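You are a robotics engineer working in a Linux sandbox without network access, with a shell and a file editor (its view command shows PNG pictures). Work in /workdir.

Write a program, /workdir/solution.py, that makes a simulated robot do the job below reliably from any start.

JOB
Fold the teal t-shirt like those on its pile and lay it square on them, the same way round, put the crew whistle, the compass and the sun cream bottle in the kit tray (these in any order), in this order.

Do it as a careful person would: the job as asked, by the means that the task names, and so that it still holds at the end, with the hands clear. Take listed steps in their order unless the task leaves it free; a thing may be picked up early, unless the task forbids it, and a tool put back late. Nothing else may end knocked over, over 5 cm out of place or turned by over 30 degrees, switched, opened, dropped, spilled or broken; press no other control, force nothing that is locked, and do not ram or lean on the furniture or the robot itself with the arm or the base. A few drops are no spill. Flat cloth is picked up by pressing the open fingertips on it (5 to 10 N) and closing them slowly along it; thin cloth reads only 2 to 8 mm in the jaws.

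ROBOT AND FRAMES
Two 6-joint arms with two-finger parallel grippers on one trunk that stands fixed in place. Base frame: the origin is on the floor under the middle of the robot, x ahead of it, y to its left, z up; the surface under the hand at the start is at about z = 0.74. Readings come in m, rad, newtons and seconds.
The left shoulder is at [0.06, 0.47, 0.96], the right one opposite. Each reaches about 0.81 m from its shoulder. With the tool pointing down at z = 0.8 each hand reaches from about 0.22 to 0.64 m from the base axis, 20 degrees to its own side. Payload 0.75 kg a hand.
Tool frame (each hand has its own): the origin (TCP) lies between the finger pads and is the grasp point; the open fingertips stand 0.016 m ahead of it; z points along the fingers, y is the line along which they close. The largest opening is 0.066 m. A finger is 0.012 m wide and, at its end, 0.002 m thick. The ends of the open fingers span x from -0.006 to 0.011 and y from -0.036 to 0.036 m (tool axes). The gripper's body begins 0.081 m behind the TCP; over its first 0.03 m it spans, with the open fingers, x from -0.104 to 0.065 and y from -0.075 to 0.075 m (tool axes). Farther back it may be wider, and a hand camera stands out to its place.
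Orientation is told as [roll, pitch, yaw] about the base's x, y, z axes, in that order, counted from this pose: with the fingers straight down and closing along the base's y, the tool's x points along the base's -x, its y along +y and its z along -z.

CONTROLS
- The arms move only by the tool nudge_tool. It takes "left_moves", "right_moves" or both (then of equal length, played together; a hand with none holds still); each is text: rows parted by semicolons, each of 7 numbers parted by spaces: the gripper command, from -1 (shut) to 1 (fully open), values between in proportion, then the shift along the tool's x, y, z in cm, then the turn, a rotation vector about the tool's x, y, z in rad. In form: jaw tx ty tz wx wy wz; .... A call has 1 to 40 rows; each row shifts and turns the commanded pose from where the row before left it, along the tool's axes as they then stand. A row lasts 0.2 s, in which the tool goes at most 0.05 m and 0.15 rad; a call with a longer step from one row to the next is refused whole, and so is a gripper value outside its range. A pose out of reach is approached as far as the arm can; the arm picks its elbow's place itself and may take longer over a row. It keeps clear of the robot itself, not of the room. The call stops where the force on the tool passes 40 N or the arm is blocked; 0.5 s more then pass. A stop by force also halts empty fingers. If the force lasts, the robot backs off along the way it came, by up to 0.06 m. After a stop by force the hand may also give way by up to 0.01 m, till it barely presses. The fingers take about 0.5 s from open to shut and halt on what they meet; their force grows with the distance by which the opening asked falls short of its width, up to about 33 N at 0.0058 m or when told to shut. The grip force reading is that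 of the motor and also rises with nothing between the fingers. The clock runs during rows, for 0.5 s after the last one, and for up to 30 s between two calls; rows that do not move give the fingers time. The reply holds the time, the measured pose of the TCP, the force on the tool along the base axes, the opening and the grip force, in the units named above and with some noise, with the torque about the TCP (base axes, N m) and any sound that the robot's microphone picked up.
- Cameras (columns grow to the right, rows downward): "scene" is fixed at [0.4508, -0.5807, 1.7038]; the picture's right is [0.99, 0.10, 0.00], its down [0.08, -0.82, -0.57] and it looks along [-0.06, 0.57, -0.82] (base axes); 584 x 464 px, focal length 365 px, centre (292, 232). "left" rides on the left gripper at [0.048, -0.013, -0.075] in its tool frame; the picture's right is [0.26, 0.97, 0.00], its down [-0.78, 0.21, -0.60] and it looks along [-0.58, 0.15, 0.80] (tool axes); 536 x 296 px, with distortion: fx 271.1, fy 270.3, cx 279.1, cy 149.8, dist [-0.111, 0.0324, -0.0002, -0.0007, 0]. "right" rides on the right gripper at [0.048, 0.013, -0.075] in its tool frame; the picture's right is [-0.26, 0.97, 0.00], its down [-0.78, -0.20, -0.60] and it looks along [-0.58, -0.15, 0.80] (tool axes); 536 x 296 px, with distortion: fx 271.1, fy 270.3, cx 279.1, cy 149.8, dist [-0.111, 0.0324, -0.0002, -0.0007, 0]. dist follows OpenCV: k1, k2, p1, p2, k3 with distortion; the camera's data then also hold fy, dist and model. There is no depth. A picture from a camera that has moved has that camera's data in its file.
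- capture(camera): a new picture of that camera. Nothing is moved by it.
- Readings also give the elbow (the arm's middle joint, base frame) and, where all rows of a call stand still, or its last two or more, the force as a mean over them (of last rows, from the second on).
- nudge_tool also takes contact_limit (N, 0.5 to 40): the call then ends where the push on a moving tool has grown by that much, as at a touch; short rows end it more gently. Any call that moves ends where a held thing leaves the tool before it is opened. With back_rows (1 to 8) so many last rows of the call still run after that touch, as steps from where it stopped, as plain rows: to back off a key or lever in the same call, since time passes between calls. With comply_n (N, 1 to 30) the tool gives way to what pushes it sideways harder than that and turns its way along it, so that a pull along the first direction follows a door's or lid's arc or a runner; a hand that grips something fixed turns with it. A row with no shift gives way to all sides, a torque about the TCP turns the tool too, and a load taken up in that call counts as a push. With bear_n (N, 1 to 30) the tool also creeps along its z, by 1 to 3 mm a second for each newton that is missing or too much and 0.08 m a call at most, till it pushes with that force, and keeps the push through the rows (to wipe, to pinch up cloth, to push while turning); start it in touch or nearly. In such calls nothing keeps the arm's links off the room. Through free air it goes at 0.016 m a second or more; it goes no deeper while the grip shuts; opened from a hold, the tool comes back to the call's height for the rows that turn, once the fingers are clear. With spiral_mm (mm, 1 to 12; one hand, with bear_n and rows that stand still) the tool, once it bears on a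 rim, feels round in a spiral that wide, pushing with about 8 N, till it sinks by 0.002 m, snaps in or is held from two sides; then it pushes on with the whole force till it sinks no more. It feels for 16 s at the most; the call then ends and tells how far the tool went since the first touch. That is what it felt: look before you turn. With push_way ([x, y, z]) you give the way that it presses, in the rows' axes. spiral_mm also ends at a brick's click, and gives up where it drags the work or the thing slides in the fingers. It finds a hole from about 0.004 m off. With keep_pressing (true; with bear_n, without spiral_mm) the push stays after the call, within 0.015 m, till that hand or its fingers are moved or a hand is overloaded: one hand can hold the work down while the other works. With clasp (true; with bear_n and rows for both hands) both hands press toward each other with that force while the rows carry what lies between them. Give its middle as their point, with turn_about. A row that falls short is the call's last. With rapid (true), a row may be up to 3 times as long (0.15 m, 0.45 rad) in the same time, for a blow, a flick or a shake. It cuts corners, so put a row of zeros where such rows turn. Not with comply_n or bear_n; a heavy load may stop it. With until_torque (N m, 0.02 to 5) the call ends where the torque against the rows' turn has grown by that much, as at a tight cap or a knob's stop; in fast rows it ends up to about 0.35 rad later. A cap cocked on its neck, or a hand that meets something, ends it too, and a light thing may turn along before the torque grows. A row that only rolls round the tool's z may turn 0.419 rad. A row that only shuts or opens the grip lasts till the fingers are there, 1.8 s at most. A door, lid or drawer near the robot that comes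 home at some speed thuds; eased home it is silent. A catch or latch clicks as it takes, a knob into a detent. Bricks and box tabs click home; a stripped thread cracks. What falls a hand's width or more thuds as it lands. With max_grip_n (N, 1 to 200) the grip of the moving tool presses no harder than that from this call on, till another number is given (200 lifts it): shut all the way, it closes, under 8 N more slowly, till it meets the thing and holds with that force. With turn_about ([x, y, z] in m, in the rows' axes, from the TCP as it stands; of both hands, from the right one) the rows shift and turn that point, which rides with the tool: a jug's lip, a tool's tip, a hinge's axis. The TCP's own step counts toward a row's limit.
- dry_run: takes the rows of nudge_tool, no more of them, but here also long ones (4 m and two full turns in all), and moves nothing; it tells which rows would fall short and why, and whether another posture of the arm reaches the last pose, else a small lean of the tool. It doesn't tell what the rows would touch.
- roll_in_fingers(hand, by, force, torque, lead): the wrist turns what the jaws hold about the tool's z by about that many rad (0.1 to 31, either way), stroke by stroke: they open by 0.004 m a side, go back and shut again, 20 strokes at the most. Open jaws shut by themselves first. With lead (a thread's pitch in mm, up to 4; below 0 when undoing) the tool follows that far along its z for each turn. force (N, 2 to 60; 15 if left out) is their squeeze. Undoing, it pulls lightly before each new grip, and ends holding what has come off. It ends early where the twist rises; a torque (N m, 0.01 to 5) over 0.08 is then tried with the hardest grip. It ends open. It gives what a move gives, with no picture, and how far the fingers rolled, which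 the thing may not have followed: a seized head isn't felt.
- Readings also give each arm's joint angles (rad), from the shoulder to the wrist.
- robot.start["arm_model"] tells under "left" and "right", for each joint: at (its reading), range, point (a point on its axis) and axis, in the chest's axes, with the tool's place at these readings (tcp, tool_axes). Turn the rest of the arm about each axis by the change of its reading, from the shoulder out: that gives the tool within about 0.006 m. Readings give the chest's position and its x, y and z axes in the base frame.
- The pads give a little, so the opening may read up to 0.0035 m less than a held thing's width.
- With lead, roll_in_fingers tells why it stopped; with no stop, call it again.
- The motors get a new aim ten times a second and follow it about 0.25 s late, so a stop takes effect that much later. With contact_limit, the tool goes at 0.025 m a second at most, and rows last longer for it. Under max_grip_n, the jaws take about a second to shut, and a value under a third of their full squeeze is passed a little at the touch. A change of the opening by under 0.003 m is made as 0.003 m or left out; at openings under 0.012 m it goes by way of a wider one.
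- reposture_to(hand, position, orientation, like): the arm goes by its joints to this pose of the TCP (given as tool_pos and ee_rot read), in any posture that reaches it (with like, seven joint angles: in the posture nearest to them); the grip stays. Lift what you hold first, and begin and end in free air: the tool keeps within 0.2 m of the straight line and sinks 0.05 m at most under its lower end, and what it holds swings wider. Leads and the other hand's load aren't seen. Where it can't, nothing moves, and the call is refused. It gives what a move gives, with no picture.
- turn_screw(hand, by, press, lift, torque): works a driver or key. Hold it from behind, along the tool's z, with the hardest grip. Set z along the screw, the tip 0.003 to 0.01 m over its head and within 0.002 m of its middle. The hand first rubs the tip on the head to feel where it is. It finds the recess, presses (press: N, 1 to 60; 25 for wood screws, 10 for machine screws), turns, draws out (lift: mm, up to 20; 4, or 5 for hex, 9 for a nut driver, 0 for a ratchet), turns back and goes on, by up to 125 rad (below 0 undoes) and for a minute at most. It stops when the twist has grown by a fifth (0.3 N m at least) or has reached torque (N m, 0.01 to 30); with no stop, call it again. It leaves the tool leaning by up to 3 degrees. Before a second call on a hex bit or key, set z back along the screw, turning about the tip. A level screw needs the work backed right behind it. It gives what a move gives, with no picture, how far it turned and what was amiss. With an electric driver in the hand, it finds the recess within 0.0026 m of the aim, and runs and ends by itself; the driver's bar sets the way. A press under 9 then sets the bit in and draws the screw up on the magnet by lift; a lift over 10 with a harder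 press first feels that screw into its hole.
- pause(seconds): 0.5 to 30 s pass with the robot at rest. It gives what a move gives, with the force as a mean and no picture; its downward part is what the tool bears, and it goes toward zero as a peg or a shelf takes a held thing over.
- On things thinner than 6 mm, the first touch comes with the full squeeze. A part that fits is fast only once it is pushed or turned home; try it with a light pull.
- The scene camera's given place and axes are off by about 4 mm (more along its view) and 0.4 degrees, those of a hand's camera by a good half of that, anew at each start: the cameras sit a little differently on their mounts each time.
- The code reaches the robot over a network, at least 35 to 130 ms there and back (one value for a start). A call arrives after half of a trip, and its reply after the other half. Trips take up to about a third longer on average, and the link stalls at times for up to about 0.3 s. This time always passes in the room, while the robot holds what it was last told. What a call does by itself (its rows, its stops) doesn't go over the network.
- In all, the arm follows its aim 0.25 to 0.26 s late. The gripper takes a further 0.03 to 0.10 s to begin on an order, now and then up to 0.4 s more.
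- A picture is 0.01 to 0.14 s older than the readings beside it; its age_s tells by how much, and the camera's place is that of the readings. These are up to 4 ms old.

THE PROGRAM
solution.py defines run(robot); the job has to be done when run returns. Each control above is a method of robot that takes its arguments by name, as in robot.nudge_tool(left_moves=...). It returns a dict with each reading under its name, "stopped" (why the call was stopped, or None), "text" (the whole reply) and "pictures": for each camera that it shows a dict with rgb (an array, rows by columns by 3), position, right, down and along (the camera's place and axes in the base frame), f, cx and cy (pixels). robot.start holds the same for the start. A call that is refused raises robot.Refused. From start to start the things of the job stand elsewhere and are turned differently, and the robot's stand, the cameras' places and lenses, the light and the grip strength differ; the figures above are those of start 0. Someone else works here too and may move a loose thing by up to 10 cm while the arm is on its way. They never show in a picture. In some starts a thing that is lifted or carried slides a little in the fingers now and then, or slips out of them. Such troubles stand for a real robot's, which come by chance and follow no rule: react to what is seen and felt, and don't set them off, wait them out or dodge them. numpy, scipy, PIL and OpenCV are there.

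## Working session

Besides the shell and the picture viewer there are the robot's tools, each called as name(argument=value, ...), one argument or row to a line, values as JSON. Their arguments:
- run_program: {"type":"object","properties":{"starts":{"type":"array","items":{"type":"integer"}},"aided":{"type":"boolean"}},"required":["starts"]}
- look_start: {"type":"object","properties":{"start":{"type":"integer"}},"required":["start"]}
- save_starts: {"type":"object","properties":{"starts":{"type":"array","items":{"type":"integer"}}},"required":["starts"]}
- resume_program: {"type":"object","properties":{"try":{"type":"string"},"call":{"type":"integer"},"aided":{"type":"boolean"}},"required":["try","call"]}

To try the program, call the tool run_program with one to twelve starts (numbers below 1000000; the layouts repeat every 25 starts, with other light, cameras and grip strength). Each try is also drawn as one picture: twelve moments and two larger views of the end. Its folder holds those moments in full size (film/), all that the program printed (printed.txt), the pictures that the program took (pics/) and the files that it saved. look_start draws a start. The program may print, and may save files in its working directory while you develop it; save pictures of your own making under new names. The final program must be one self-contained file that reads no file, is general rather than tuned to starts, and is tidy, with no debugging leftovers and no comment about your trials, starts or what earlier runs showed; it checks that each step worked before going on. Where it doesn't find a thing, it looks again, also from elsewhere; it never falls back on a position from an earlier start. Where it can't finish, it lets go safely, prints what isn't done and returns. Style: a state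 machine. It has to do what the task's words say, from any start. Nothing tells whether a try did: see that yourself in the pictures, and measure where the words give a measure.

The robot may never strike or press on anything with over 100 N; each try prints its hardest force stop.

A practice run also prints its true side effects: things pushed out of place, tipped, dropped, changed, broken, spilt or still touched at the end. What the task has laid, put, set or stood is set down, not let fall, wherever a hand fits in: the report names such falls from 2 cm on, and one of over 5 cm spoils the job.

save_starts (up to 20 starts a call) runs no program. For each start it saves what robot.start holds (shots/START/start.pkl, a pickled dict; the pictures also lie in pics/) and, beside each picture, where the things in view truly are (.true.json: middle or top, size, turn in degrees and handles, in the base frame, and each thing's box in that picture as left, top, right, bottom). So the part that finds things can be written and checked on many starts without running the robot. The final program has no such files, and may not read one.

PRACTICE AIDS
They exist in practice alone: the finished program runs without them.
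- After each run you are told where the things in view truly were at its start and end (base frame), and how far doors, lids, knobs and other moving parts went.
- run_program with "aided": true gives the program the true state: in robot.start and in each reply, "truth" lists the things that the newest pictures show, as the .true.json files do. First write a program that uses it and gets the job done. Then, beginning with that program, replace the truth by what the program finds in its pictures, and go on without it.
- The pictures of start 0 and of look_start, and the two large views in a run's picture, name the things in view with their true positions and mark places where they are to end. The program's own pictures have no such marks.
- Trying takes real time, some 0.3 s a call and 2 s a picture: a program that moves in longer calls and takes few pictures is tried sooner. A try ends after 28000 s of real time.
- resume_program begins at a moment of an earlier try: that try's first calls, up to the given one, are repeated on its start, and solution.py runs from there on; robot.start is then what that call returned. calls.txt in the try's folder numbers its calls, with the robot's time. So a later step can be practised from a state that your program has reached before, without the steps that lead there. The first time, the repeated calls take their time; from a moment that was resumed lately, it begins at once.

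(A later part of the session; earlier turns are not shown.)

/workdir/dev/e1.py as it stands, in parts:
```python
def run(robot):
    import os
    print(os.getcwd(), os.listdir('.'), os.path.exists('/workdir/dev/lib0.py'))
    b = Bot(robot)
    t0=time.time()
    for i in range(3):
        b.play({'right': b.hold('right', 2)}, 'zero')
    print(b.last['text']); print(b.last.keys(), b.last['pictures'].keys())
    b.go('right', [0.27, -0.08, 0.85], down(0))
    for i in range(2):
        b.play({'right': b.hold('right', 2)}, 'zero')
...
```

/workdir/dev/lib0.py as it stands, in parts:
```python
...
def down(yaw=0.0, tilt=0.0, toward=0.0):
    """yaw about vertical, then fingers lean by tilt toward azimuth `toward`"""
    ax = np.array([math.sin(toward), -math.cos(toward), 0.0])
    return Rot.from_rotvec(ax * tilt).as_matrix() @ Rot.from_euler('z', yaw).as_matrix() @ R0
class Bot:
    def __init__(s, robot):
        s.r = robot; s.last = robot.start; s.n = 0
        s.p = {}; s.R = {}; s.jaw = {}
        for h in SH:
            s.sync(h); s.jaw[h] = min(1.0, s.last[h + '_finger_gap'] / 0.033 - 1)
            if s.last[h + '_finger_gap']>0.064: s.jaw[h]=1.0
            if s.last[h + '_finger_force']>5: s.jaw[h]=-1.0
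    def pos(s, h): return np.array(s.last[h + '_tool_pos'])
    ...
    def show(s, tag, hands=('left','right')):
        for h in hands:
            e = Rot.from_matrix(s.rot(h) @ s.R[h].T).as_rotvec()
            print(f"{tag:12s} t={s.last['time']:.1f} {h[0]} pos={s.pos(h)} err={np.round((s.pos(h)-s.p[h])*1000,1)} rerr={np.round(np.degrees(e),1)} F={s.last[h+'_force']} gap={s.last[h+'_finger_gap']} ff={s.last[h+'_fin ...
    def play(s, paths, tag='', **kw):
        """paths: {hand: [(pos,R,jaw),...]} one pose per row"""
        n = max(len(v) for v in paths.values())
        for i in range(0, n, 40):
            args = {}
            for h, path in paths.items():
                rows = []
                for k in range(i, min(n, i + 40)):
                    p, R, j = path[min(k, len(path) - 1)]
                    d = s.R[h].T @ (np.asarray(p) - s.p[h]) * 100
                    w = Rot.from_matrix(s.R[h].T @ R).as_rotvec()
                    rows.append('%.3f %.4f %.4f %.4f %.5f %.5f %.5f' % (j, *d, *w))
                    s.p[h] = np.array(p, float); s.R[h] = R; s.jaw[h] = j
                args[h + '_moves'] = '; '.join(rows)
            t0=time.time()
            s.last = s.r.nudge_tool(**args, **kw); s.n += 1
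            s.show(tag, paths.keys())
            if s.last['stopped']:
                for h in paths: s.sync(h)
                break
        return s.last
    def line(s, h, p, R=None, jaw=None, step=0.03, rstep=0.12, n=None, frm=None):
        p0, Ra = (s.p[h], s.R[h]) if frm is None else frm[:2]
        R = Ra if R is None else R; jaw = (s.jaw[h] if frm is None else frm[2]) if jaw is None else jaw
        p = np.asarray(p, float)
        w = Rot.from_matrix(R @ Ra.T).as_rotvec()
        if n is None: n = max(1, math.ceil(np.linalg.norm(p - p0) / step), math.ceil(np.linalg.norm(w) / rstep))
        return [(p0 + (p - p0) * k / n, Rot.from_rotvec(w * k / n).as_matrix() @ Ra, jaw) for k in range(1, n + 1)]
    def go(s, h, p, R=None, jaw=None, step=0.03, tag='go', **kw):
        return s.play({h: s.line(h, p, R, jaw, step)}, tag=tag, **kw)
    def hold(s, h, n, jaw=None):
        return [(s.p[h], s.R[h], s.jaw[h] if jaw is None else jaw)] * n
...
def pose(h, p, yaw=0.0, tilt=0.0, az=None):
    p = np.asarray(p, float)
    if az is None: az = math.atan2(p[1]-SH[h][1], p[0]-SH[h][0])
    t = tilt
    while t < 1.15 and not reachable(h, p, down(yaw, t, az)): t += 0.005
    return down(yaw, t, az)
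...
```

```bash
cd /workdir; python3 - <<'EOF'
s=open('dev/lib0.py').read()
s=s.replace("class Bot:","import pickle, os\nLOG=open('log.txt','w')\ndef log(*a): print(*a,file=LOG,flush=True)\nSTART=int(os.getcwd().split('start')[-1].split('_')[0]) if 'start' in os.getcwd() else 0\nclass Bot:")
s=s.replace('            print(f"{tag:12s}','            log(f"{tag:12s}')
s=s.replace("s.r = robot; s.last = robot.start; s.n = 0","s.r = robot; s.last = robot.start; s.n = 0; s.rec=[('start',None,{k:v for k,v in robot.start.items() if k!='pictures'},{})]; s.t0=time.time()")
s=s.replace("            s.show(tag, paths.keys())","            s.rec.append((tag,{h:path[i:i+40] for h,path in paths.items()},{k:v for k,v in s.last.items() if k!='pictures'},kw)); pickle.dump(s.rec,open('rec.pkl','wb'))\n            s.show(tag, paths.keys())")
s=s.replace("t={s.last['time']:.1f}","t={s.last['time']:.1f}/{time.time()-s.t0:.0f}")
open('dev/lib0.py','w').write(s)
EOF
cat > dev/e3.py <<'EOF'
def run(robot):
    b = Bot(robot); rng=np.random.default_rng(START)
    sg={'left':1,'right':-1}
    for h in sg: b.R[h]=down(0)
    P={h:np.array([0.4,0.4*sg[h],0.95]) for h in sg}
    b.play({h:b.line(h,P[h],down(0)) for h in sg})
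    for k in range(45):
        paths={}
        for h in sg:
            while True:
                q=P[h]+rng.normal(0,1,3)*rng.choice([0.006,0.02,0.12])
                if 0.26<q[0]<0.6 and 0.13<q[1]*sg[h]<0.55 and 0.89<q[2]<1.0: break
            P[h]=q
            paths[h]=b.line(h,q,pose(h,q,yaw=0.3*math.sin(k/3)))
        b.play(paths)
        if k%3==0: b.play({h:b.hold(h,3) for h in sg},'hold')
    # pressing on the bare table
    h='left'; p=np.array([0.62,0.25,0.92]) if START!=5 else np.array([0.6,0.55,0.92]); p[1]=0.55; p[0]=0.6
    b.go(h,p,down(0),jaw=0)
    for z in (0.80,0.775,0.76,0.75,0.74,0.73,0.72,0.71,0.73,0.75,0.77,0.79,0.81,0.78):
        b.play({h:b.line(h,[p[0],p[1],z])+[([p[0],p[1],z],b.R[h],0)]*3},'press')
    b.play({h:b.hold(h,12)},'bear',bear_n=7)
    b.play({h:b.hold(h,3)},'hold')
    for z in (0.79,0.81,0.83,0.85,0.83,0.81):
        b.play({h:b.line(h,[p[0],p[1],z])+[([p[0],p[1],z],b.R[h],0)]*3},'after')
    b.go(h,[p[0],p[1],0.74],tag='contact',contact_limit=4)
    b.play({h:b.hold(h,3)},'hold')
    for dz in (0.02,0.02,0.02,-0.02):
        q=b.p[h]+[0,0,dz]
        b.play({h:b.line(h,q)+[(q,b.R[h],0)]*3},'after')
EOF
cat dev/lib0.py dev/e3.py > solution.py
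```

```text
(no output)
```

run_program(
  starts=[14,9,19],
)

```text
start 14: the program ran to its end; ended at 116 s after 90 calls; force stops 3, the hardest at 61 N; side effects: none; picture: runs/005_start14/film.png
truly, at the start (base frame, m): teal t-shirt middle [0.461, 0.05, 0.742], its own corners (two of the hem, then the upper outer ends) [[0.229, -0.117, 0.742], [0.23, 0.216, 0.742], [0.576, 0.302, 0.743], [0.576, -0.203, 0.743]], the middle of its top edge [0.664, 0.05, 0.742], 100% lying open; crew whistle middle [0.401, 0.584, 0.75], turned 111.0 degrees; kit tray top [0.399, 0.366, 0.744], turned -89.0 degrees; compass middle [0.242, 0.535, 0.749], turned 64.0 degrees; sun cream bottle middle [0.536, -0.416, 0.783], turned -91.0 degrees; kit tray middle [0.399, 0.366, 0.757], turned -89.0 degrees; folded teal t-shirt middle [0.363, -0.288, 0.771], turned -93.0 degrees; folded teal t-shirt middle [0.361, -0.288, 0.75], turned -96.0 degrees
truly, at the end (base frame, m): teal t-shirt middle [0.461, 0.05, 0.742], its own corners (two of the hem, then the upper outer ends) [[0.229, -0.117, 0.742], [0.23, 0.216, 0.742], [0.576, 0.302, 0.743], [0.576, -0.203, 0.743]], the middle of its top edge [0.664, 0.05, 0.742], 100% lying open; crew whistle middle [0.401, 0.584, 0.75], turned 111.0 degrees; kit tray top [0.399, 0.366, 0.744], turned -89.0 degrees; compass middle [0.242, 0.535, 0.749], turned 64.0 degrees; sun cream bottle middle [0.536, -0.416, 0.783], turned -91.0 degrees; folded teal t-shirt middle [0.363, -0.288, 0.771], turned -93.0 degrees; folded teal t-shirt middle [0.361, -0.288, 0.75], turned -96.0 degrees; kit tray middle [0.399, 0.366, 0.757], turned -89.0 degrees; canvas proofer tin middle [0.87, 0.72, 0.8], turned -74.0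 degrees

start 9: the program ran to its end; ended at 113 s after 90 calls; force stops 2, the hardest at 46 N; side effects: none; picture: runs/005_start9/film.png
truly, at the start (base frame, m): teal t-shirt middle [0.461, 0.05, 0.742], its own corners (two of the hem, then the upper outer ends) [[0.229, -0.117, 0.742], [0.23, 0.216, 0.742], [0.576, 0.302, 0.743], [0.576, -0.203, 0.743]], the middle of its top edge [0.664, 0.05, 0.742], 100% lying open; crew whistle middle [0.267, 0.516, 0.75], turned -11.0 degrees; kit tray top [0.363, 0.368, 0.744], turned -123.0 degrees; compass middle [0.333, 0.638, 0.749], turned 39.0 degrees; sun cream bottle middle [0.577, -0.355, 0.783], turned 83.0 degrees; kit tray middle [0.363, 0.368, 0.757], turned -123.0 degrees; folded teal t-shirt middle [0.352, -0.295, 0.771], turned -100.0 degrees; folded teal t-shirt middle [0.35, -0.296, 0.75], turned -103.0 degrees
truly, at the end (base frame, m): teal t-shirt middle [0.461, 0.05, 0.742], its own corners (two of the hem, then the upper outer ends) [[0.229, -0.117, 0.742], [0.23, 0.216, 0.742], [0.576, 0.302, 0.743], [0.576, -0.203, 0.743]], the middle of its top edge [0.664, 0.05, 0.742], 100% lying open; crew whistle middle [0.267, 0.516, 0.75], turned -11.0 degrees; kit tray top [0.363, 0.368, 0.744], turned -123.0 degrees; compass middle [0.333, 0.638, 0.749], turned 39.0 degrees; sun cream bottle middle [0.577, -0.355, 0.783], turned 83.0 degrees; folded teal t-shirt middle [0.352, -0.295, 0.771], turned -100.0 degrees; folded teal t-shirt middle [0.35, -0.296, 0.75], turned -103.0 degrees; kit tray middle [0.363, 0.368, 0.757], turned -123.0 degrees; canvas proofer tin middle [0.87, 0.72, 0.8], turned -74.0 degrees

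start 19: the program ran to its end; ended at 116 s after 90 calls; force stops 3, the hardest at 48 N; side effects: none; picture: runs/005_start19/film.png
truly, at the start (base frame, m): teal t-shirt middle [0.461, 0.05, 0.742], its own corners (two of the hem, then the upper outer ends) [[0.229, -0.117, 0.742], [0.23, 0.216, 0.742], [0.576, 0.302, 0.743], [0.576, -0.203, 0.743]], the middle of its top edge [0.664, 0.05, 0.742], 100% lying open; crew whistle middle [0.378, 0.521, 0.75], turned -171.0 degrees; kit tray top [0.339, 0.381, 0.744], turned -110.0 degrees; compass middle [0.302, 0.588, 0.749], turned -1.0 degrees; sun cream bottle middle [0.699, -0.309, 0.783], turned -34.0 degrees; kit tray middle [0.339, 0.381, 0.757], turned -110.0 degrees; folded teal t-shirt middle [0.402, -0.342, 0.771], turned -106.0 degrees; folded teal t-shirt middle [0.401, -0.339, 0.75], turned -109.0 degrees
truly, at the end (base frame, m): teal t-shirt middle [0.461, 0.05, 0.742], its own corners (two of the hem, then the upper outer ends) [[0.229, -0.117, 0.742], [0.23, 0.216, 0.742], [0.576, 0.302, 0.743], [0.576, -0.203, 0.743]], the middle of its top edge [0.664, 0.05, 0.742], 100% lying open; crew whistle middle [0.378, 0.521, 0.75], turned -171.0 degrees; kit tray top [0.339, 0.381, 0.744], turned -110.0 degrees; compass middle [0.302, 0.588, 0.749], turned -1.0 degrees; sun cream bottle middle [0.699, -0.309, 0.783], turned -34.0 degrees; folded teal t-shirt middle [0.402, -0.342, 0.771], turned -106.0 degrees; folded teal t-shirt middle [0.401, -0.339, 0.75], turned -109.0 degrees; canvas proofer tin middle [0.87, 0.72, 0.8], turned -74.0 degrees; kit tray middle [0.339, 0.381, 0.757], turned -110.0 degrees
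```

```bash
cd /workdir; for s in 14 9; do tail -28 runs/005_start$s/log.txt | cut -c1-215 | sed 's/gap=.*ff=[0-9.]* //'; done; grep -h 'stop=[^N]' runs/005_start*/log.txt | cut -c1-40,150-330
```

```text
press        t=75.9/80 l pos=[0.6008 0.5496 0.8039] err=[ 0.8 -0.4  3.9] rerr=[ 0.   0.2 -0.1] F=[2.7, 0.5, 1.3] stop=None
press        t=77.3/81 l pos=[0.6004 0.5498 0.779 ] err=[ 0.4 -0.2  4. ] rerr=[ 0.   0.2 -0.1] F=[2.2, 0.1, 2.6] stop=None
press        t=78.8/82 l pos=[0.6001 0.5496 0.7621] err=[ 0.1 -0.4  2.1] rerr=[-0.1  0.3 -0.1] F=[0.1, 0.7, 1.5] stop=None
press        t=80.2/84 l pos=[0.6008 0.5499 0.7567] err=[ 0.8 -0.1  6.7] rerr=[0.  0.1 0. ] F=[-0.1, 0.0, 10.6] stop=None
press        t=81.6/86 l pos=[0.6011 0.5502 0.7562] err=[ 1.1  0.2 16.2] rerr=[0.  0.  0.3] F=[-14.3, -2.4, 18.6] stop=None
press        t=82.8/86 l pos=[0.6011 0.55   0.7567] err=[ 1.1  0.  26.7] rerr=[0.  0.  0.9] F=[-1.6, -0.8, 6.8] stop=stopped in row 3 (left hand): the force on the tool passed its limit at 40 N (th
press        t=84.1/88 l pos=[0.603  0.5503 0.7567] err=[ 3.   0.3 36.7] rerr=[ 0.2 -0.5  1.4] F=[-0.2, -1.5, 6.7] stop=stopped in row 4 (left hand): the force on the tool passed its limit at 46 N 
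press        t=85.3/89 l pos=[0.6048 0.5507 0.7568] err=[ 4.8  0.7 46.8] rerr=[ 0.1 -0.7  1.4] F=[-3.0, -1.8, 5.9] stop=stopped in row 3 (left hand): the force on the tool passed its limit at 61 N 
press        t=86.7/91 l pos=[0.6057 0.5511 0.7561] err=[ 5.7  1.1 26.1] rerr=[ 0.3 -1.   0.3] F=[-11.5, -2.6, 28.4] stop=None
press        t=88.1/92 l pos=[0.6049 0.5504 0.757 ] err=[4.9 0.4 7. ] rerr=[ 0.3 -1.1 -0.2] F=[8.8, 1.8, 7.9] stop=None
press        t=89.5/93 l pos=[0.5979 0.5494 0.7571] err=[ -2.1  -0.6 -12.9] rerr=[ 0.1  0.7 -0.6] F=[8.5, 0.4, -3.1] stop=None
press        t=90.9/94 l pos=[0.5963 0.5491 0.7763] err=[ -3.7  -0.9 -13.7] rerr=[-0.1  1.  -0.6] F=[7.7, 0.9, -3.2] stop=None
press        t=92.4/96 l pos=[0.5939 0.5489 0.7936] err=[ -6.1  -1.1 -16.4] rerr=[-0.1  1.4 -0.6] F=[1.9, 0.3, -4.0] stop=None
press        t=94.0/98 l pos=[0.6025 0.5501 0.7876] err=[2.5 0.1 7.6] rerr=[ 0.3 -0.9 -0.6] F=[-0.5, 0.1, 0.7] stop=None
bear         t=97.0/101 l pos=[0.6024 0.5506 0.7567] err=[  2.4   0.6 -23.3] rerr=[ 0.3 -0.8 -0.5] F=[-11.9, -1.9, 11.5] stop=None
hold         t=98.2/103 l pos=[0.6025 0.5508 0.7566] err=[  2.5   0.8 -23.4] rerr=[ 0.3 -0.7 -0.3] F=[-9.8, -1.6, 12.3] stop=None
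after        t=99.6/104 l pos=[0.6023 0.5506 0.7569] err=[  2.3   0.6 -33.1] rerr=[ 0.2 -0.7 -0.3] F=[-3.5, -1.3, 3.9] stop=None
after        t=101.0/106 l pos=[0.5966 0.5493 0.7582] err=[ -3.4  -0.7 -51.8] rerr=[-0.1  1.  -0.5] F=[9.5, 1.5, -3.0] stop=None
after        t=102.5/108 l pos=[0.5943 0.549  0.7746] err=[ -5.7  -1.  -55.4] rerr=[-0.2  1.7 -0.5] F=[-2.0, 0.8, -4.1] stop=None
after        t=103.9/110 l pos=[0.5949 0.5493 0.7943] err=[ -5.1  -0.7 -55.7] rerr=[-0.2  1.7 -0.5] F=[-1.8, -0.8, -3.5] stop=None
after        t=105.3/111 l pos=[0.6025 0.5504 0.7942] err=[  2.5   0.4 -35.8] rerr=[ 0.1 -0.4 -0.5] F=[4.0, -0.4, 0.6] stop=None
after        t=106.7/113 l pos=[0.6038 0.5509 0.7823] err=[  3.8   0.9 -27.7] rerr=[ 0.3 -1.1 -0.5] F=[2.3, -0.4, 2.7] stop=None
contact      t=108.7/115 l pos=[0.6027 0.5508 0.7572] err=[ 2.7  0.8 17.2] rerr=[ 0.2 -0.7 -0.7] F=[-0.3, -1.1, 2.1] stop=stopped in row 2 (left hand): the force on the tool changed by as much as wa
hold         t=110.0/116 l pos=[0.6019 0.5506 0.7571] err=[-0.8 -0.2 -0.1] rerr=[-0.   0.2  0.1] F=[5.8, 0.4, 0.5] stop=None
after        t=111.4/118 l pos=[0.5975 0.5504 0.7632] err=[ -5.2  -0.4 -14. ] rerr=[-0.2  1.4  0.1] F=[7.8, 1.0, -4.5] stop=None
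after        t=112.8/119 l pos=[0.5957 0.5504 0.7812] err=[ -7.   -0.4 -16. ] rerr=[-0.3  1.8  0.1] F=[2.2, -1.3, -2.9] stop=None
after        t=114.2/120 l pos=[0.5947 0.5503 0.8004] err=[ -8.   -0.5 -16.8] rerr=[-0.3  2.2  0.1] F=[-1.9, 0.6, -3.3] stop=None
after        t=115.6/122 l pos=[0.6018 0.5516 0.8008] err=[-0.9  0.8  3.6] rerr=[-0.   0.1  0.1] F=[-0.7, 0.2, 0.4] stop=None
press        t=73.2/78 l pos=[0.6014 0.5475 0.8028] err=[ 1.4 -2.5  2.8] rerr=[-0.1  0.3 -0.3] F=[2.2, 0.8, 3.6] stop=None
press        t=74.6/80 l pos=[0.6018 0.5477 0.778 ] err=[ 1.8 -2.3  3. ] rerr=[-0.1  0.3 -0.3] F=[1.5, 0.5, 2.1] stop=None
press        t=76.0/81 l pos=[0.6013 0.5479 0.762 ] err=[ 1.3 -2.1  2. ] rerr=[-0.1  0.4 -0.3] F=[0.9, -0.7, 1.1] stop=None
press        t=77.5/82 l pos=[0.6017 0.5481 0.7562] err=[ 1.7 -1.9  6.2] rerr=[-0.1  0.2 -0.3] F=[-2.1, -0.7, 9.8] stop=None
press        t=78.9/83 l pos=[0.6022 0.5483 0.7558] err=[ 2.2 -1.7 15.8] rerr=[-0.1  0.  -0.8] F=[-11.2, -1.4, 19.6] stop=None
press        t=80.3/85 l pos=[0.6032 0.5482 0.7553] err=[ 3.2 -1.8 25.3] rerr=[-0.  -0.2 -1.3] F=[-18.8, -2.0, 30.1] stop=None
press        t=81.3/86 l pos=[0.6037 0.5483 0.7562] err=[ 3.7 -1.7 36.2] rerr=[-0.1 -0.4 -1.9] F=[-4.7, -1.3, 5.8] stop=stopped in row 2 (left hand): the force on the tool passed its limit at 46 N 
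press        t=82.5/87 l pos=[0.6065 0.5492 0.7567] err=[ 6.5 -0.8 46.7] rerr=[ 0.2 -0.9 -1.5] F=[-5.3, -1.3, 5.6] stop=stopped in row 4 (left hand): the force on the tool passed its limit at 41 N 
press        t=84.0/88 l pos=[0.6068 0.5497 0.7557] err=[ 6.8 -0.3 25.7] rerr=[ 0.2 -1.4 -0.4] F=[-9.3, 0.2, 27.4] stop=None
press        t=85.4/90 l pos=[0.6062 0.5493 0.7565] err=[ 6.2 -0.7  6.5] rerr=[ 0.2 -1.4  0.3] F=[11.6, 1.5, 6.7] stop=None
press        t=86.8/92 l pos=[0.5957 0.5477 0.7566] err=[ -4.3  -2.3 -13.4] rerr=[-0.2  0.7  0.4] F=[8.6, 1.3, -3.0] stop=None
press        t=88.2/94 l pos=[0.5936 0.5477 0.7751] err=[ -6.4  -2.3 -14.9] rerr=[-0.3  1.3  0.3] F=[4.1, 0.5, -3.4] stop=None
press        t=89.6/95 l pos=[0.5932 0.5478 0.7928] err=[ -6.8  -2.2 -17.2] rerr=[-0.3  1.7  0.3] F=[-0.4, 0.8, -3.3] stop=None
press        t=91.2/97 l pos=[0.6025 0.5493 0.7878] err=[ 2.5 -0.7  7.8] rerr=[ 0.1 -0.8  0.3] F=[-1.0, 0.5, 2.1] stop=None
bear         t=94.3/101 l pos=[0.6022 0.5491 0.7561] err=[  2.2  -0.9 -23.9] rerr=[ 0.  -0.6 -0.2] F=[-14.5, -2.5, 12.3] stop=None
hold         t=95.5/102 l pos=[0.6024 0.5492 0.7561] err=[  2.4  -0.8 -23.9] rerr=[ 0.  -0.6 -0.2] F=[-13.1, -2.2, 12.1] stop=None
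after        t=96.9/104 l pos=[0.6022 0.5491 0.7566] err=[  2.2  -0.9 -33.4] rerr=[-0.  -0.5  0.1] F=[-4.2, -1.2, 1.4] stop=None
after        t=98.3/106 l pos=[0.5969 0.5484 0.757 ] err=[ -3.1  -1.6 -53. ] rerr=[-0.2  1.2  0.1] F=[7.6, 0.5, -3.9] stop=None
after        t=99.7/108 l pos=[0.5957 0.5487 0.7763] err=[ -4.3  -1.3 -53.7] rerr=[-0.3  1.3  0.1] F=[4.6, 0.5, -3.6] stop=None
after        t=101.2/109 l pos=[0.5942 0.5486 0.7956] err=[ -5.8  -1.4 -54.4] rerr=[-0.3  1.6  0.1] F=[-0.6, 0.5, -3.2] stop=None
after        t=102.6/111 l pos=[0.6008 0.5495 0.7957] err=[  0.8  -0.5 -34.3] rerr=[-0.  -0.2  0.1] F=[-1.3, -0.7, 1.0] stop=None
after        t=104.0/112 l pos=[0.6026 0.5498 0.7794] err=[  2.6  -0.2 -30.6] rerr=[-0.  -0.5  0.1] F=[-4.5, -0.5, 1.5] stop=None
contact      t=105.9/114 l pos=[0.603  0.5498 0.7567] err=[ 3.  -0.2 16.7] rerr=[-0.  -0.5 -0. ] F=[0.4, -0.1, 3.1] stop=stopped in row 2 (left hand): the force on the tool changed by as much as was
hold         t=107.2/115 l pos=[0.603  0.5497 0.7568] err=[ 0.  -0.1  0.1] rerr=[0. 0. 0.] F=[5.8, 0.8, 1.5] stop=None
after        t=108.6/117 l pos=[0.5973 0.549  0.7631] err=[ -5.7  -0.8 -13.6] rerr=[-0.2  1.2  0.1] F=[8.9, 1.5, -3.7] stop=None
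after        t=110.0/119 l pos=[0.5952 0.549  0.7801] err=[ -7.8  -0.8 -16.6] rerr=[-0.3  1.8  0.1] F=[-0.6, 0.8, -3.2] stop=None
after        t=111.4/120 l pos=[0.5956 0.5492 0.8013] err=[ -7.4  -0.6 -15.4] rerr=[-0.3  1.8  0.1] F=[0.7, 0.5, -3.3] stop=None
after        t=112.8/122 l pos=[0.6005 0.5516 0.7992] err=[-2.5  1.8  2.5] rerr=[0.  0.1 0.1] F=[5.0, 1.9, 0.3] stop=None
press        t=82.8/86 l pos=[0.6011 0.5 3 (left hand): the force on the tool passed its limit at 40 N (the readings are from after the stop); the commanded pose is now the measured one
press        t=84.1/88 l pos=[0.603  0.5row 4 (left hand): the force on the tool passed its limit at 46 N (the readings are from after the stop); the commanded pose is now the measured one
press        t=85.3/89 l pos=[0.6048 0.5row 3 (left hand): the force on the tool passed its limit at 61 N (the readings are from after the stop); the commanded pose is now the measured one
contact      t=108.7/115 l pos=[0.6027 0 row 2 (left hand): the force on the tool changed by as much as was asked; the commanded pose now lies on the row's line, as far along as the tool got
press        t=83.5/87 l pos=[0.6001 0.5row 4 (left hand): the force on the tool passed its limit at 40 N (the readings are from after the stop); the commanded pose is now the measured one
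press        t=84.7/88 l pos=[0.6028 0.5row 4 (left hand): the force on the tool passed its limit at 42 N (the readings are from after the stop); the commanded pose is now the measured one
press        t=85.9/90 l pos=[0.6062 0.5row 4 (left hand): the force on the tool passed its limit at 48 N (the readings are from after the stop); the commanded pose is now the measured one
contact      t=109.2/116 l pos=[0.6044 0in row 2 (left hand): the force on the tool changed by as much as was asked; the commanded pose now lies on the row's line, as far along as the tool got
press        t=81.3/86 l pos=[0.6037 0.5row 2 (left hand): the force on the tool passed its limit at 46 N (the readings are from after the stop); the commanded pose is now the measured one
press        t=82.5/87 l pos=[0.6065 0.5row 4 (left hand): the force on the tool passed its limit at 41 N (the readings are from after the stop); the commanded pose is now the measured one
contact      t=105.9/114 l pos=[0.603  0row 2 (left hand): the force on the tool changed by as much as was asked; the commanded pose now lies on the row's line, as far along as the tool got
```

```bash
cd /workdir; cat > dev/kin.py <<'EOF'
import numpy as np, pickle, math
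from scipy.spatial.transform import Rotation as Rot
np.set_printoptions(precision=4, suppress=True, linewidth=200)
R0 = np.diag([-1.0, 1.0, -1.0])
def rot_of(rpy): return Rot.from_euler('xyz', rpy).as_matrix() @ R0
class Kin:
    def __init__(s, m, chest):
        k=[0,1,3,4,5,6]; s.k=k
        s.at=np.array(m['at'])[k]; s.pt=np.array(m['point'])[k]+chest; s.ax=np.array(m['axis'])[k]; s.ax/=np.linalg.norm(s.ax,axis=1)[:,None]
        s.tcp=np.array(m['tcp'])+chest; U,_,V=np.linalg.svd(np.array(m['tool_axes']).T); s.R=U@V
    def fk(s,q):
        R=np.eye(3); t=np.zeros(3); A=[];P=[]
        for i in range(6):
            A.append(R@s.ax[i]); P.append(R@s.pt[i]+t)
            Q=Rot.from_rotvec(s.ax[i]*(q[i]-s.at[i])).as_matrix()
            t=t+R@(s.pt[i]-Q@s.pt[i]); R=R@Q
        p=R@s.tcp+t; A=np.array(A)
        J=np.vstack([np.cross(A,p-np.array(P)).T,A.T])
        return p,R@s.R,J
    def ik(s,p,R,q):
        q=q.copy()
        for _ in range(30):
            a,B,J=s.fk(q); e=np.r_[p-a,Rot.from_matrix(R@B.T).as_rotvec()]
            if np.abs(e).max()<1e-5: break
            q+=np.linalg.solve(J.T@J+1e-5*np.eye(6),J.T@e)
        return q
EOF
cat > dev/fit.py <<'EOF'
import sys; sys.path.insert(0,'dev')
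from kin import *
for st in (14,9,19):
  rec=pickle.load(open(f'runs/005_start{st}/rec.pkl','rb')); s0=rec[0][2]
  for h in ('left','right'):
    K=Kin(s0['arm_model'][h],np.array([0,0,0.96]))
    q=K.at.copy(); E=[];S=[];Q=[];fe=[]; play=np.zeros(6); T=[]
    D=np.array([0.003,0.012,0.012,0.01,0.005,0.005])
    for tag,paths,o,kw in rec[1:]:
        if tag=='press': break
        if h not in paths: continue
        for p,R,j in paths[h]:
            q2=K.ik(np.array(p),R,q); play=np.clip(play+q2-q,-D,D); q=q2
        qm=np.array(o[h+'_joint angles'])[K.k]
        a,B,J=K.fk(qm); fe.append(a-o[h+'_tool_pos'])
        E.append(qm-q); S.append(play/D); Q.append(q); T.append(J.T@np.r_[o[h+'_force'],o[h+'_moment']])
    E=np.array(E);S=np.array(S);T=np.array(T)
    print(st,h,'fk err',np.mean(fe,0)*1000,np.std(fe,0)*1000)
    for i in range(6):
        A=np.c_[np.ones(len(E)),S[:,i]]; c=np.linalg.lstsq(A,E[:,i],rcond=None)[0]
        A2=np.c_[np.ones(len(E)),T[:,i]]; c2=np.linalg.lstsq(A2,E[:,i],rcond=None)[0]
        print('  j',i,'sd %.4f'%E[:,i].std(),'fit',c,'res %.4f'%(E[:,i]-A@c).std(),'| torque fit',c2,'res %.4f'%(E[:,i]-A2@c2).std(), 'tau sd %.2f'%T[:,i].std())
EOF
python3 dev/fit.py
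```

```text
14 left fk err [ 0.0273 -0.0016  0.0715] [0.226  0.2727 0.2962]
  j 0 sd 0.0042 fit [ 0.0005 -0.0035] res 0.0024 | torque fit [0.0006 0.0049] res 0.0041 tau sd 0.22
  j 1 sd 0.0157 fit [ 0.0133 -0.0164] res 0.0049 | torque fit [ 0.0129 -0.0098] res 0.0147 tau sd 0.55
  j 2 sd 0.0085 fit [-0.0034 -0.0078] res 0.0045 | torque fit [-0.0038  0.0038] res 0.0043 tau sd 1.92
  j 3 sd 0.0018 fit [-0.0014 -0.0248] res 0.0018 | torque fit [-0.0017 -0.0006] res 0.0018 tau sd 0.11
  j 4 sd 0.0047 fit [ 0.011  -0.0035] res 0.0032 | torque fit [0.0115 0.    ] res 0.0047 tau sd 1.16
  j 5 sd 0.0056 fit [-0.0003 -0.0046] res 0.0033 | torque fit [0.0001 0.1056] res 0.0050 tau sd 0.02
14 right fk err [-0.046   0.0189  0.066 ] [0.2649 0.2381 0.3582]
  j 0 sd 0.0043 fit [-0.0008 -0.0037] res 0.0024 | torque fit [-0.001   0.0046] res 0.0041 tau sd 0.24
  j 1 sd 0.0150 fit [ 0.0055 -0.0149] res 0.0056 | torque fit [0.0033 0.0029] res 0.0149 tau sd 0.65
  j 2 sd 0.0087 fit [-0.0169 -0.0079] res 0.0049 | torque fit [-0.0166  0.0041] res 0.0047 tau sd 1.76
  j 3 sd 0.0018 fit [ 0.0062 -0.0222] res 0.0018 | torque fit [ 0.0077 -0.0052] res 0.0017 tau sd 0.12
  j 4 sd 0.0055 fit [ 0.0272 -0.0043] res 0.0039 | torque fit [ 0.0263 -0.0021] res 0.0051 tau sd 0.99
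  j 5 sd 0.0051 fit [-0.0028 -0.004 ] res 0.0032 | torque fit [-0.0027  0.0964] res 0.0045 tau sd 0.02
9 left fk err [-0.0407  0.0007  0.0354] [0.2582 0.2372 0.2446]
  j 0 sd 0.0050 fit [ 0.0009 -0.0029] res 0.0041 | torque fit [0.0015 0.0089] res 0.0048 tau sd 0.17
  j 1 sd 0.0131 fit [ 0.0073 -0.0128] res 0.0055 | torque fit [0.0059 0.0048] res 0.0129 tau sd 0.48
  j 2 sd 0.0086 fit [-0.0019 -0.0076] res 0.0055 | torque fit [-0.0027  0.0048] res 0.0059 tau sd 1.31
  j 3 sd 0.0012 fit [ 0.0014 -0.0234] res 0.0011 | torque fit [-0.0024 -0.0035] res 0.0012 tau sd 0.13
  j 4 sd 0.0059 fit [ 0.0079 -0.0045] res 0.0038 | torque fit [0.0083 0.0002] res 0.0059 tau sd 0.73
  j 5 sd 0.0065 fit [-0.0007 -0.0042] res 0.0051 | torque fit [-0.0011  0.1148] res 0.0058 tau sd 0.03
9 right fk err [ 0.0235 -0.0909  0.0697] [0.2455 0.3079 0.3269]
  j 0 sd 0.0041 fit [ 0.0001 -0.0026] res 0.0032 | torque fit [0.0002 0.0015] res 0.0041 tau sd 0.27
  j 1 sd 0.0167 fit [ 0.0112 -0.017 ] res 0.0079 | torque fit [ 0.0087 -0.0046] res 0.0163 tau sd 0.76
  j 2 sd 0.0109 fit [-0.0141 -0.0074] res 0.0085 | torque fit [-0.0142  0.0035] res 0.0090 tau sd 1.76
  j 3 sd 0.0022 fit [ 0.0036 -0.0612] res 0.0018 | torque fit [ 0.0087 -0.0005] res 0.0022 tau sd 0.12
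  j 4 sd 0.0075 fit [ 0.0213 -0.0048] res 0.0058 | torque fit [ 0.0217 -0.0026] res 0.0068 tau sd 1.23
  j 5 sd 0.0064 fit [-0.0032 -0.0049] res 0.0043 | torque fit [-0.0033  0.1016] res 0.0057 tau sd 0.03
19 left fk err [-0.0319  0.0104  0.0135] [0.2426 0.2759 0.2373]
  j 0 sd 0.0045 fit [-0.0012 -0.0036] res 0.0029 | torque fit [-0.0017  0.0101] res 0.0040 tau sd 0.22
  j 1 sd 0.0130 fit [ 0.0078 -0.0135] res 0.0041 | torque fit [0.0052 0.0065] res 0.0125 tau sd 0.54
  j 2 sd 0.0085 fit [-0.0026 -0.0083] res 0.0040 | torque fit [-0.0027  0.0053] res 0.0037 tau sd 1.43
  j 3 sd 0.0019 fit [ 0.0007 -0.0347] res 0.0014 | torque fit [-0.001   0.0013] res 0.0019 tau sd 0.14
  j 4 sd 0.0058 fit [ 0.0104 -0.0052] res 0.0029 | torque fit [ 0.0108 -0.0028] res 0.0054 tau sd 0.75
  j 5 sd 0.0057 fit [-0.0018 -0.0038] res 0.0042 | torque fit [-0.0017  0.0876] res 0.0053 tau sd 0.02
19 right fk err [ 0.0591 -0.1128  0.0234] [0.224  0.3342 0.3681]
  j 0 sd 0.0026 fit [-0.0035 -0.0021] res 0.0017 | torque fit [-0.0036  0.0013] res 0.0026 tau sd 0.29
  j 1 sd 0.0194 fit [ 0.0175 -0.0204] res 0.0108 | torque fit [ 0.0142 -0.01  ] res 0.0167 tau sd 1.00
  j 2 sd 0.0183 fit [-0.0225 -0.003 ] res 0.0182 | torque fit [-0.0225  0.0024] res 0.0176 tau sd 2.08
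  j 3 sd 0.0019 fit [ 0.009  -0.0143] res 0.0019 | torque fit [0.0085 0.0003] res 0.0019 tau sd 0.11
  j 4 sd 0.0092 fit [ 0.0276 -0.0042] res 0.0082 | torque fit [0.0274 0.0002] res 0.0092 tau sd 1.74
  j 5 sd 0.0056 fit [-0.0047 -0.0039] res 0.0042 | torque fit [-0.0051  0.0906] res 0.0052 tau sd 0.02
```

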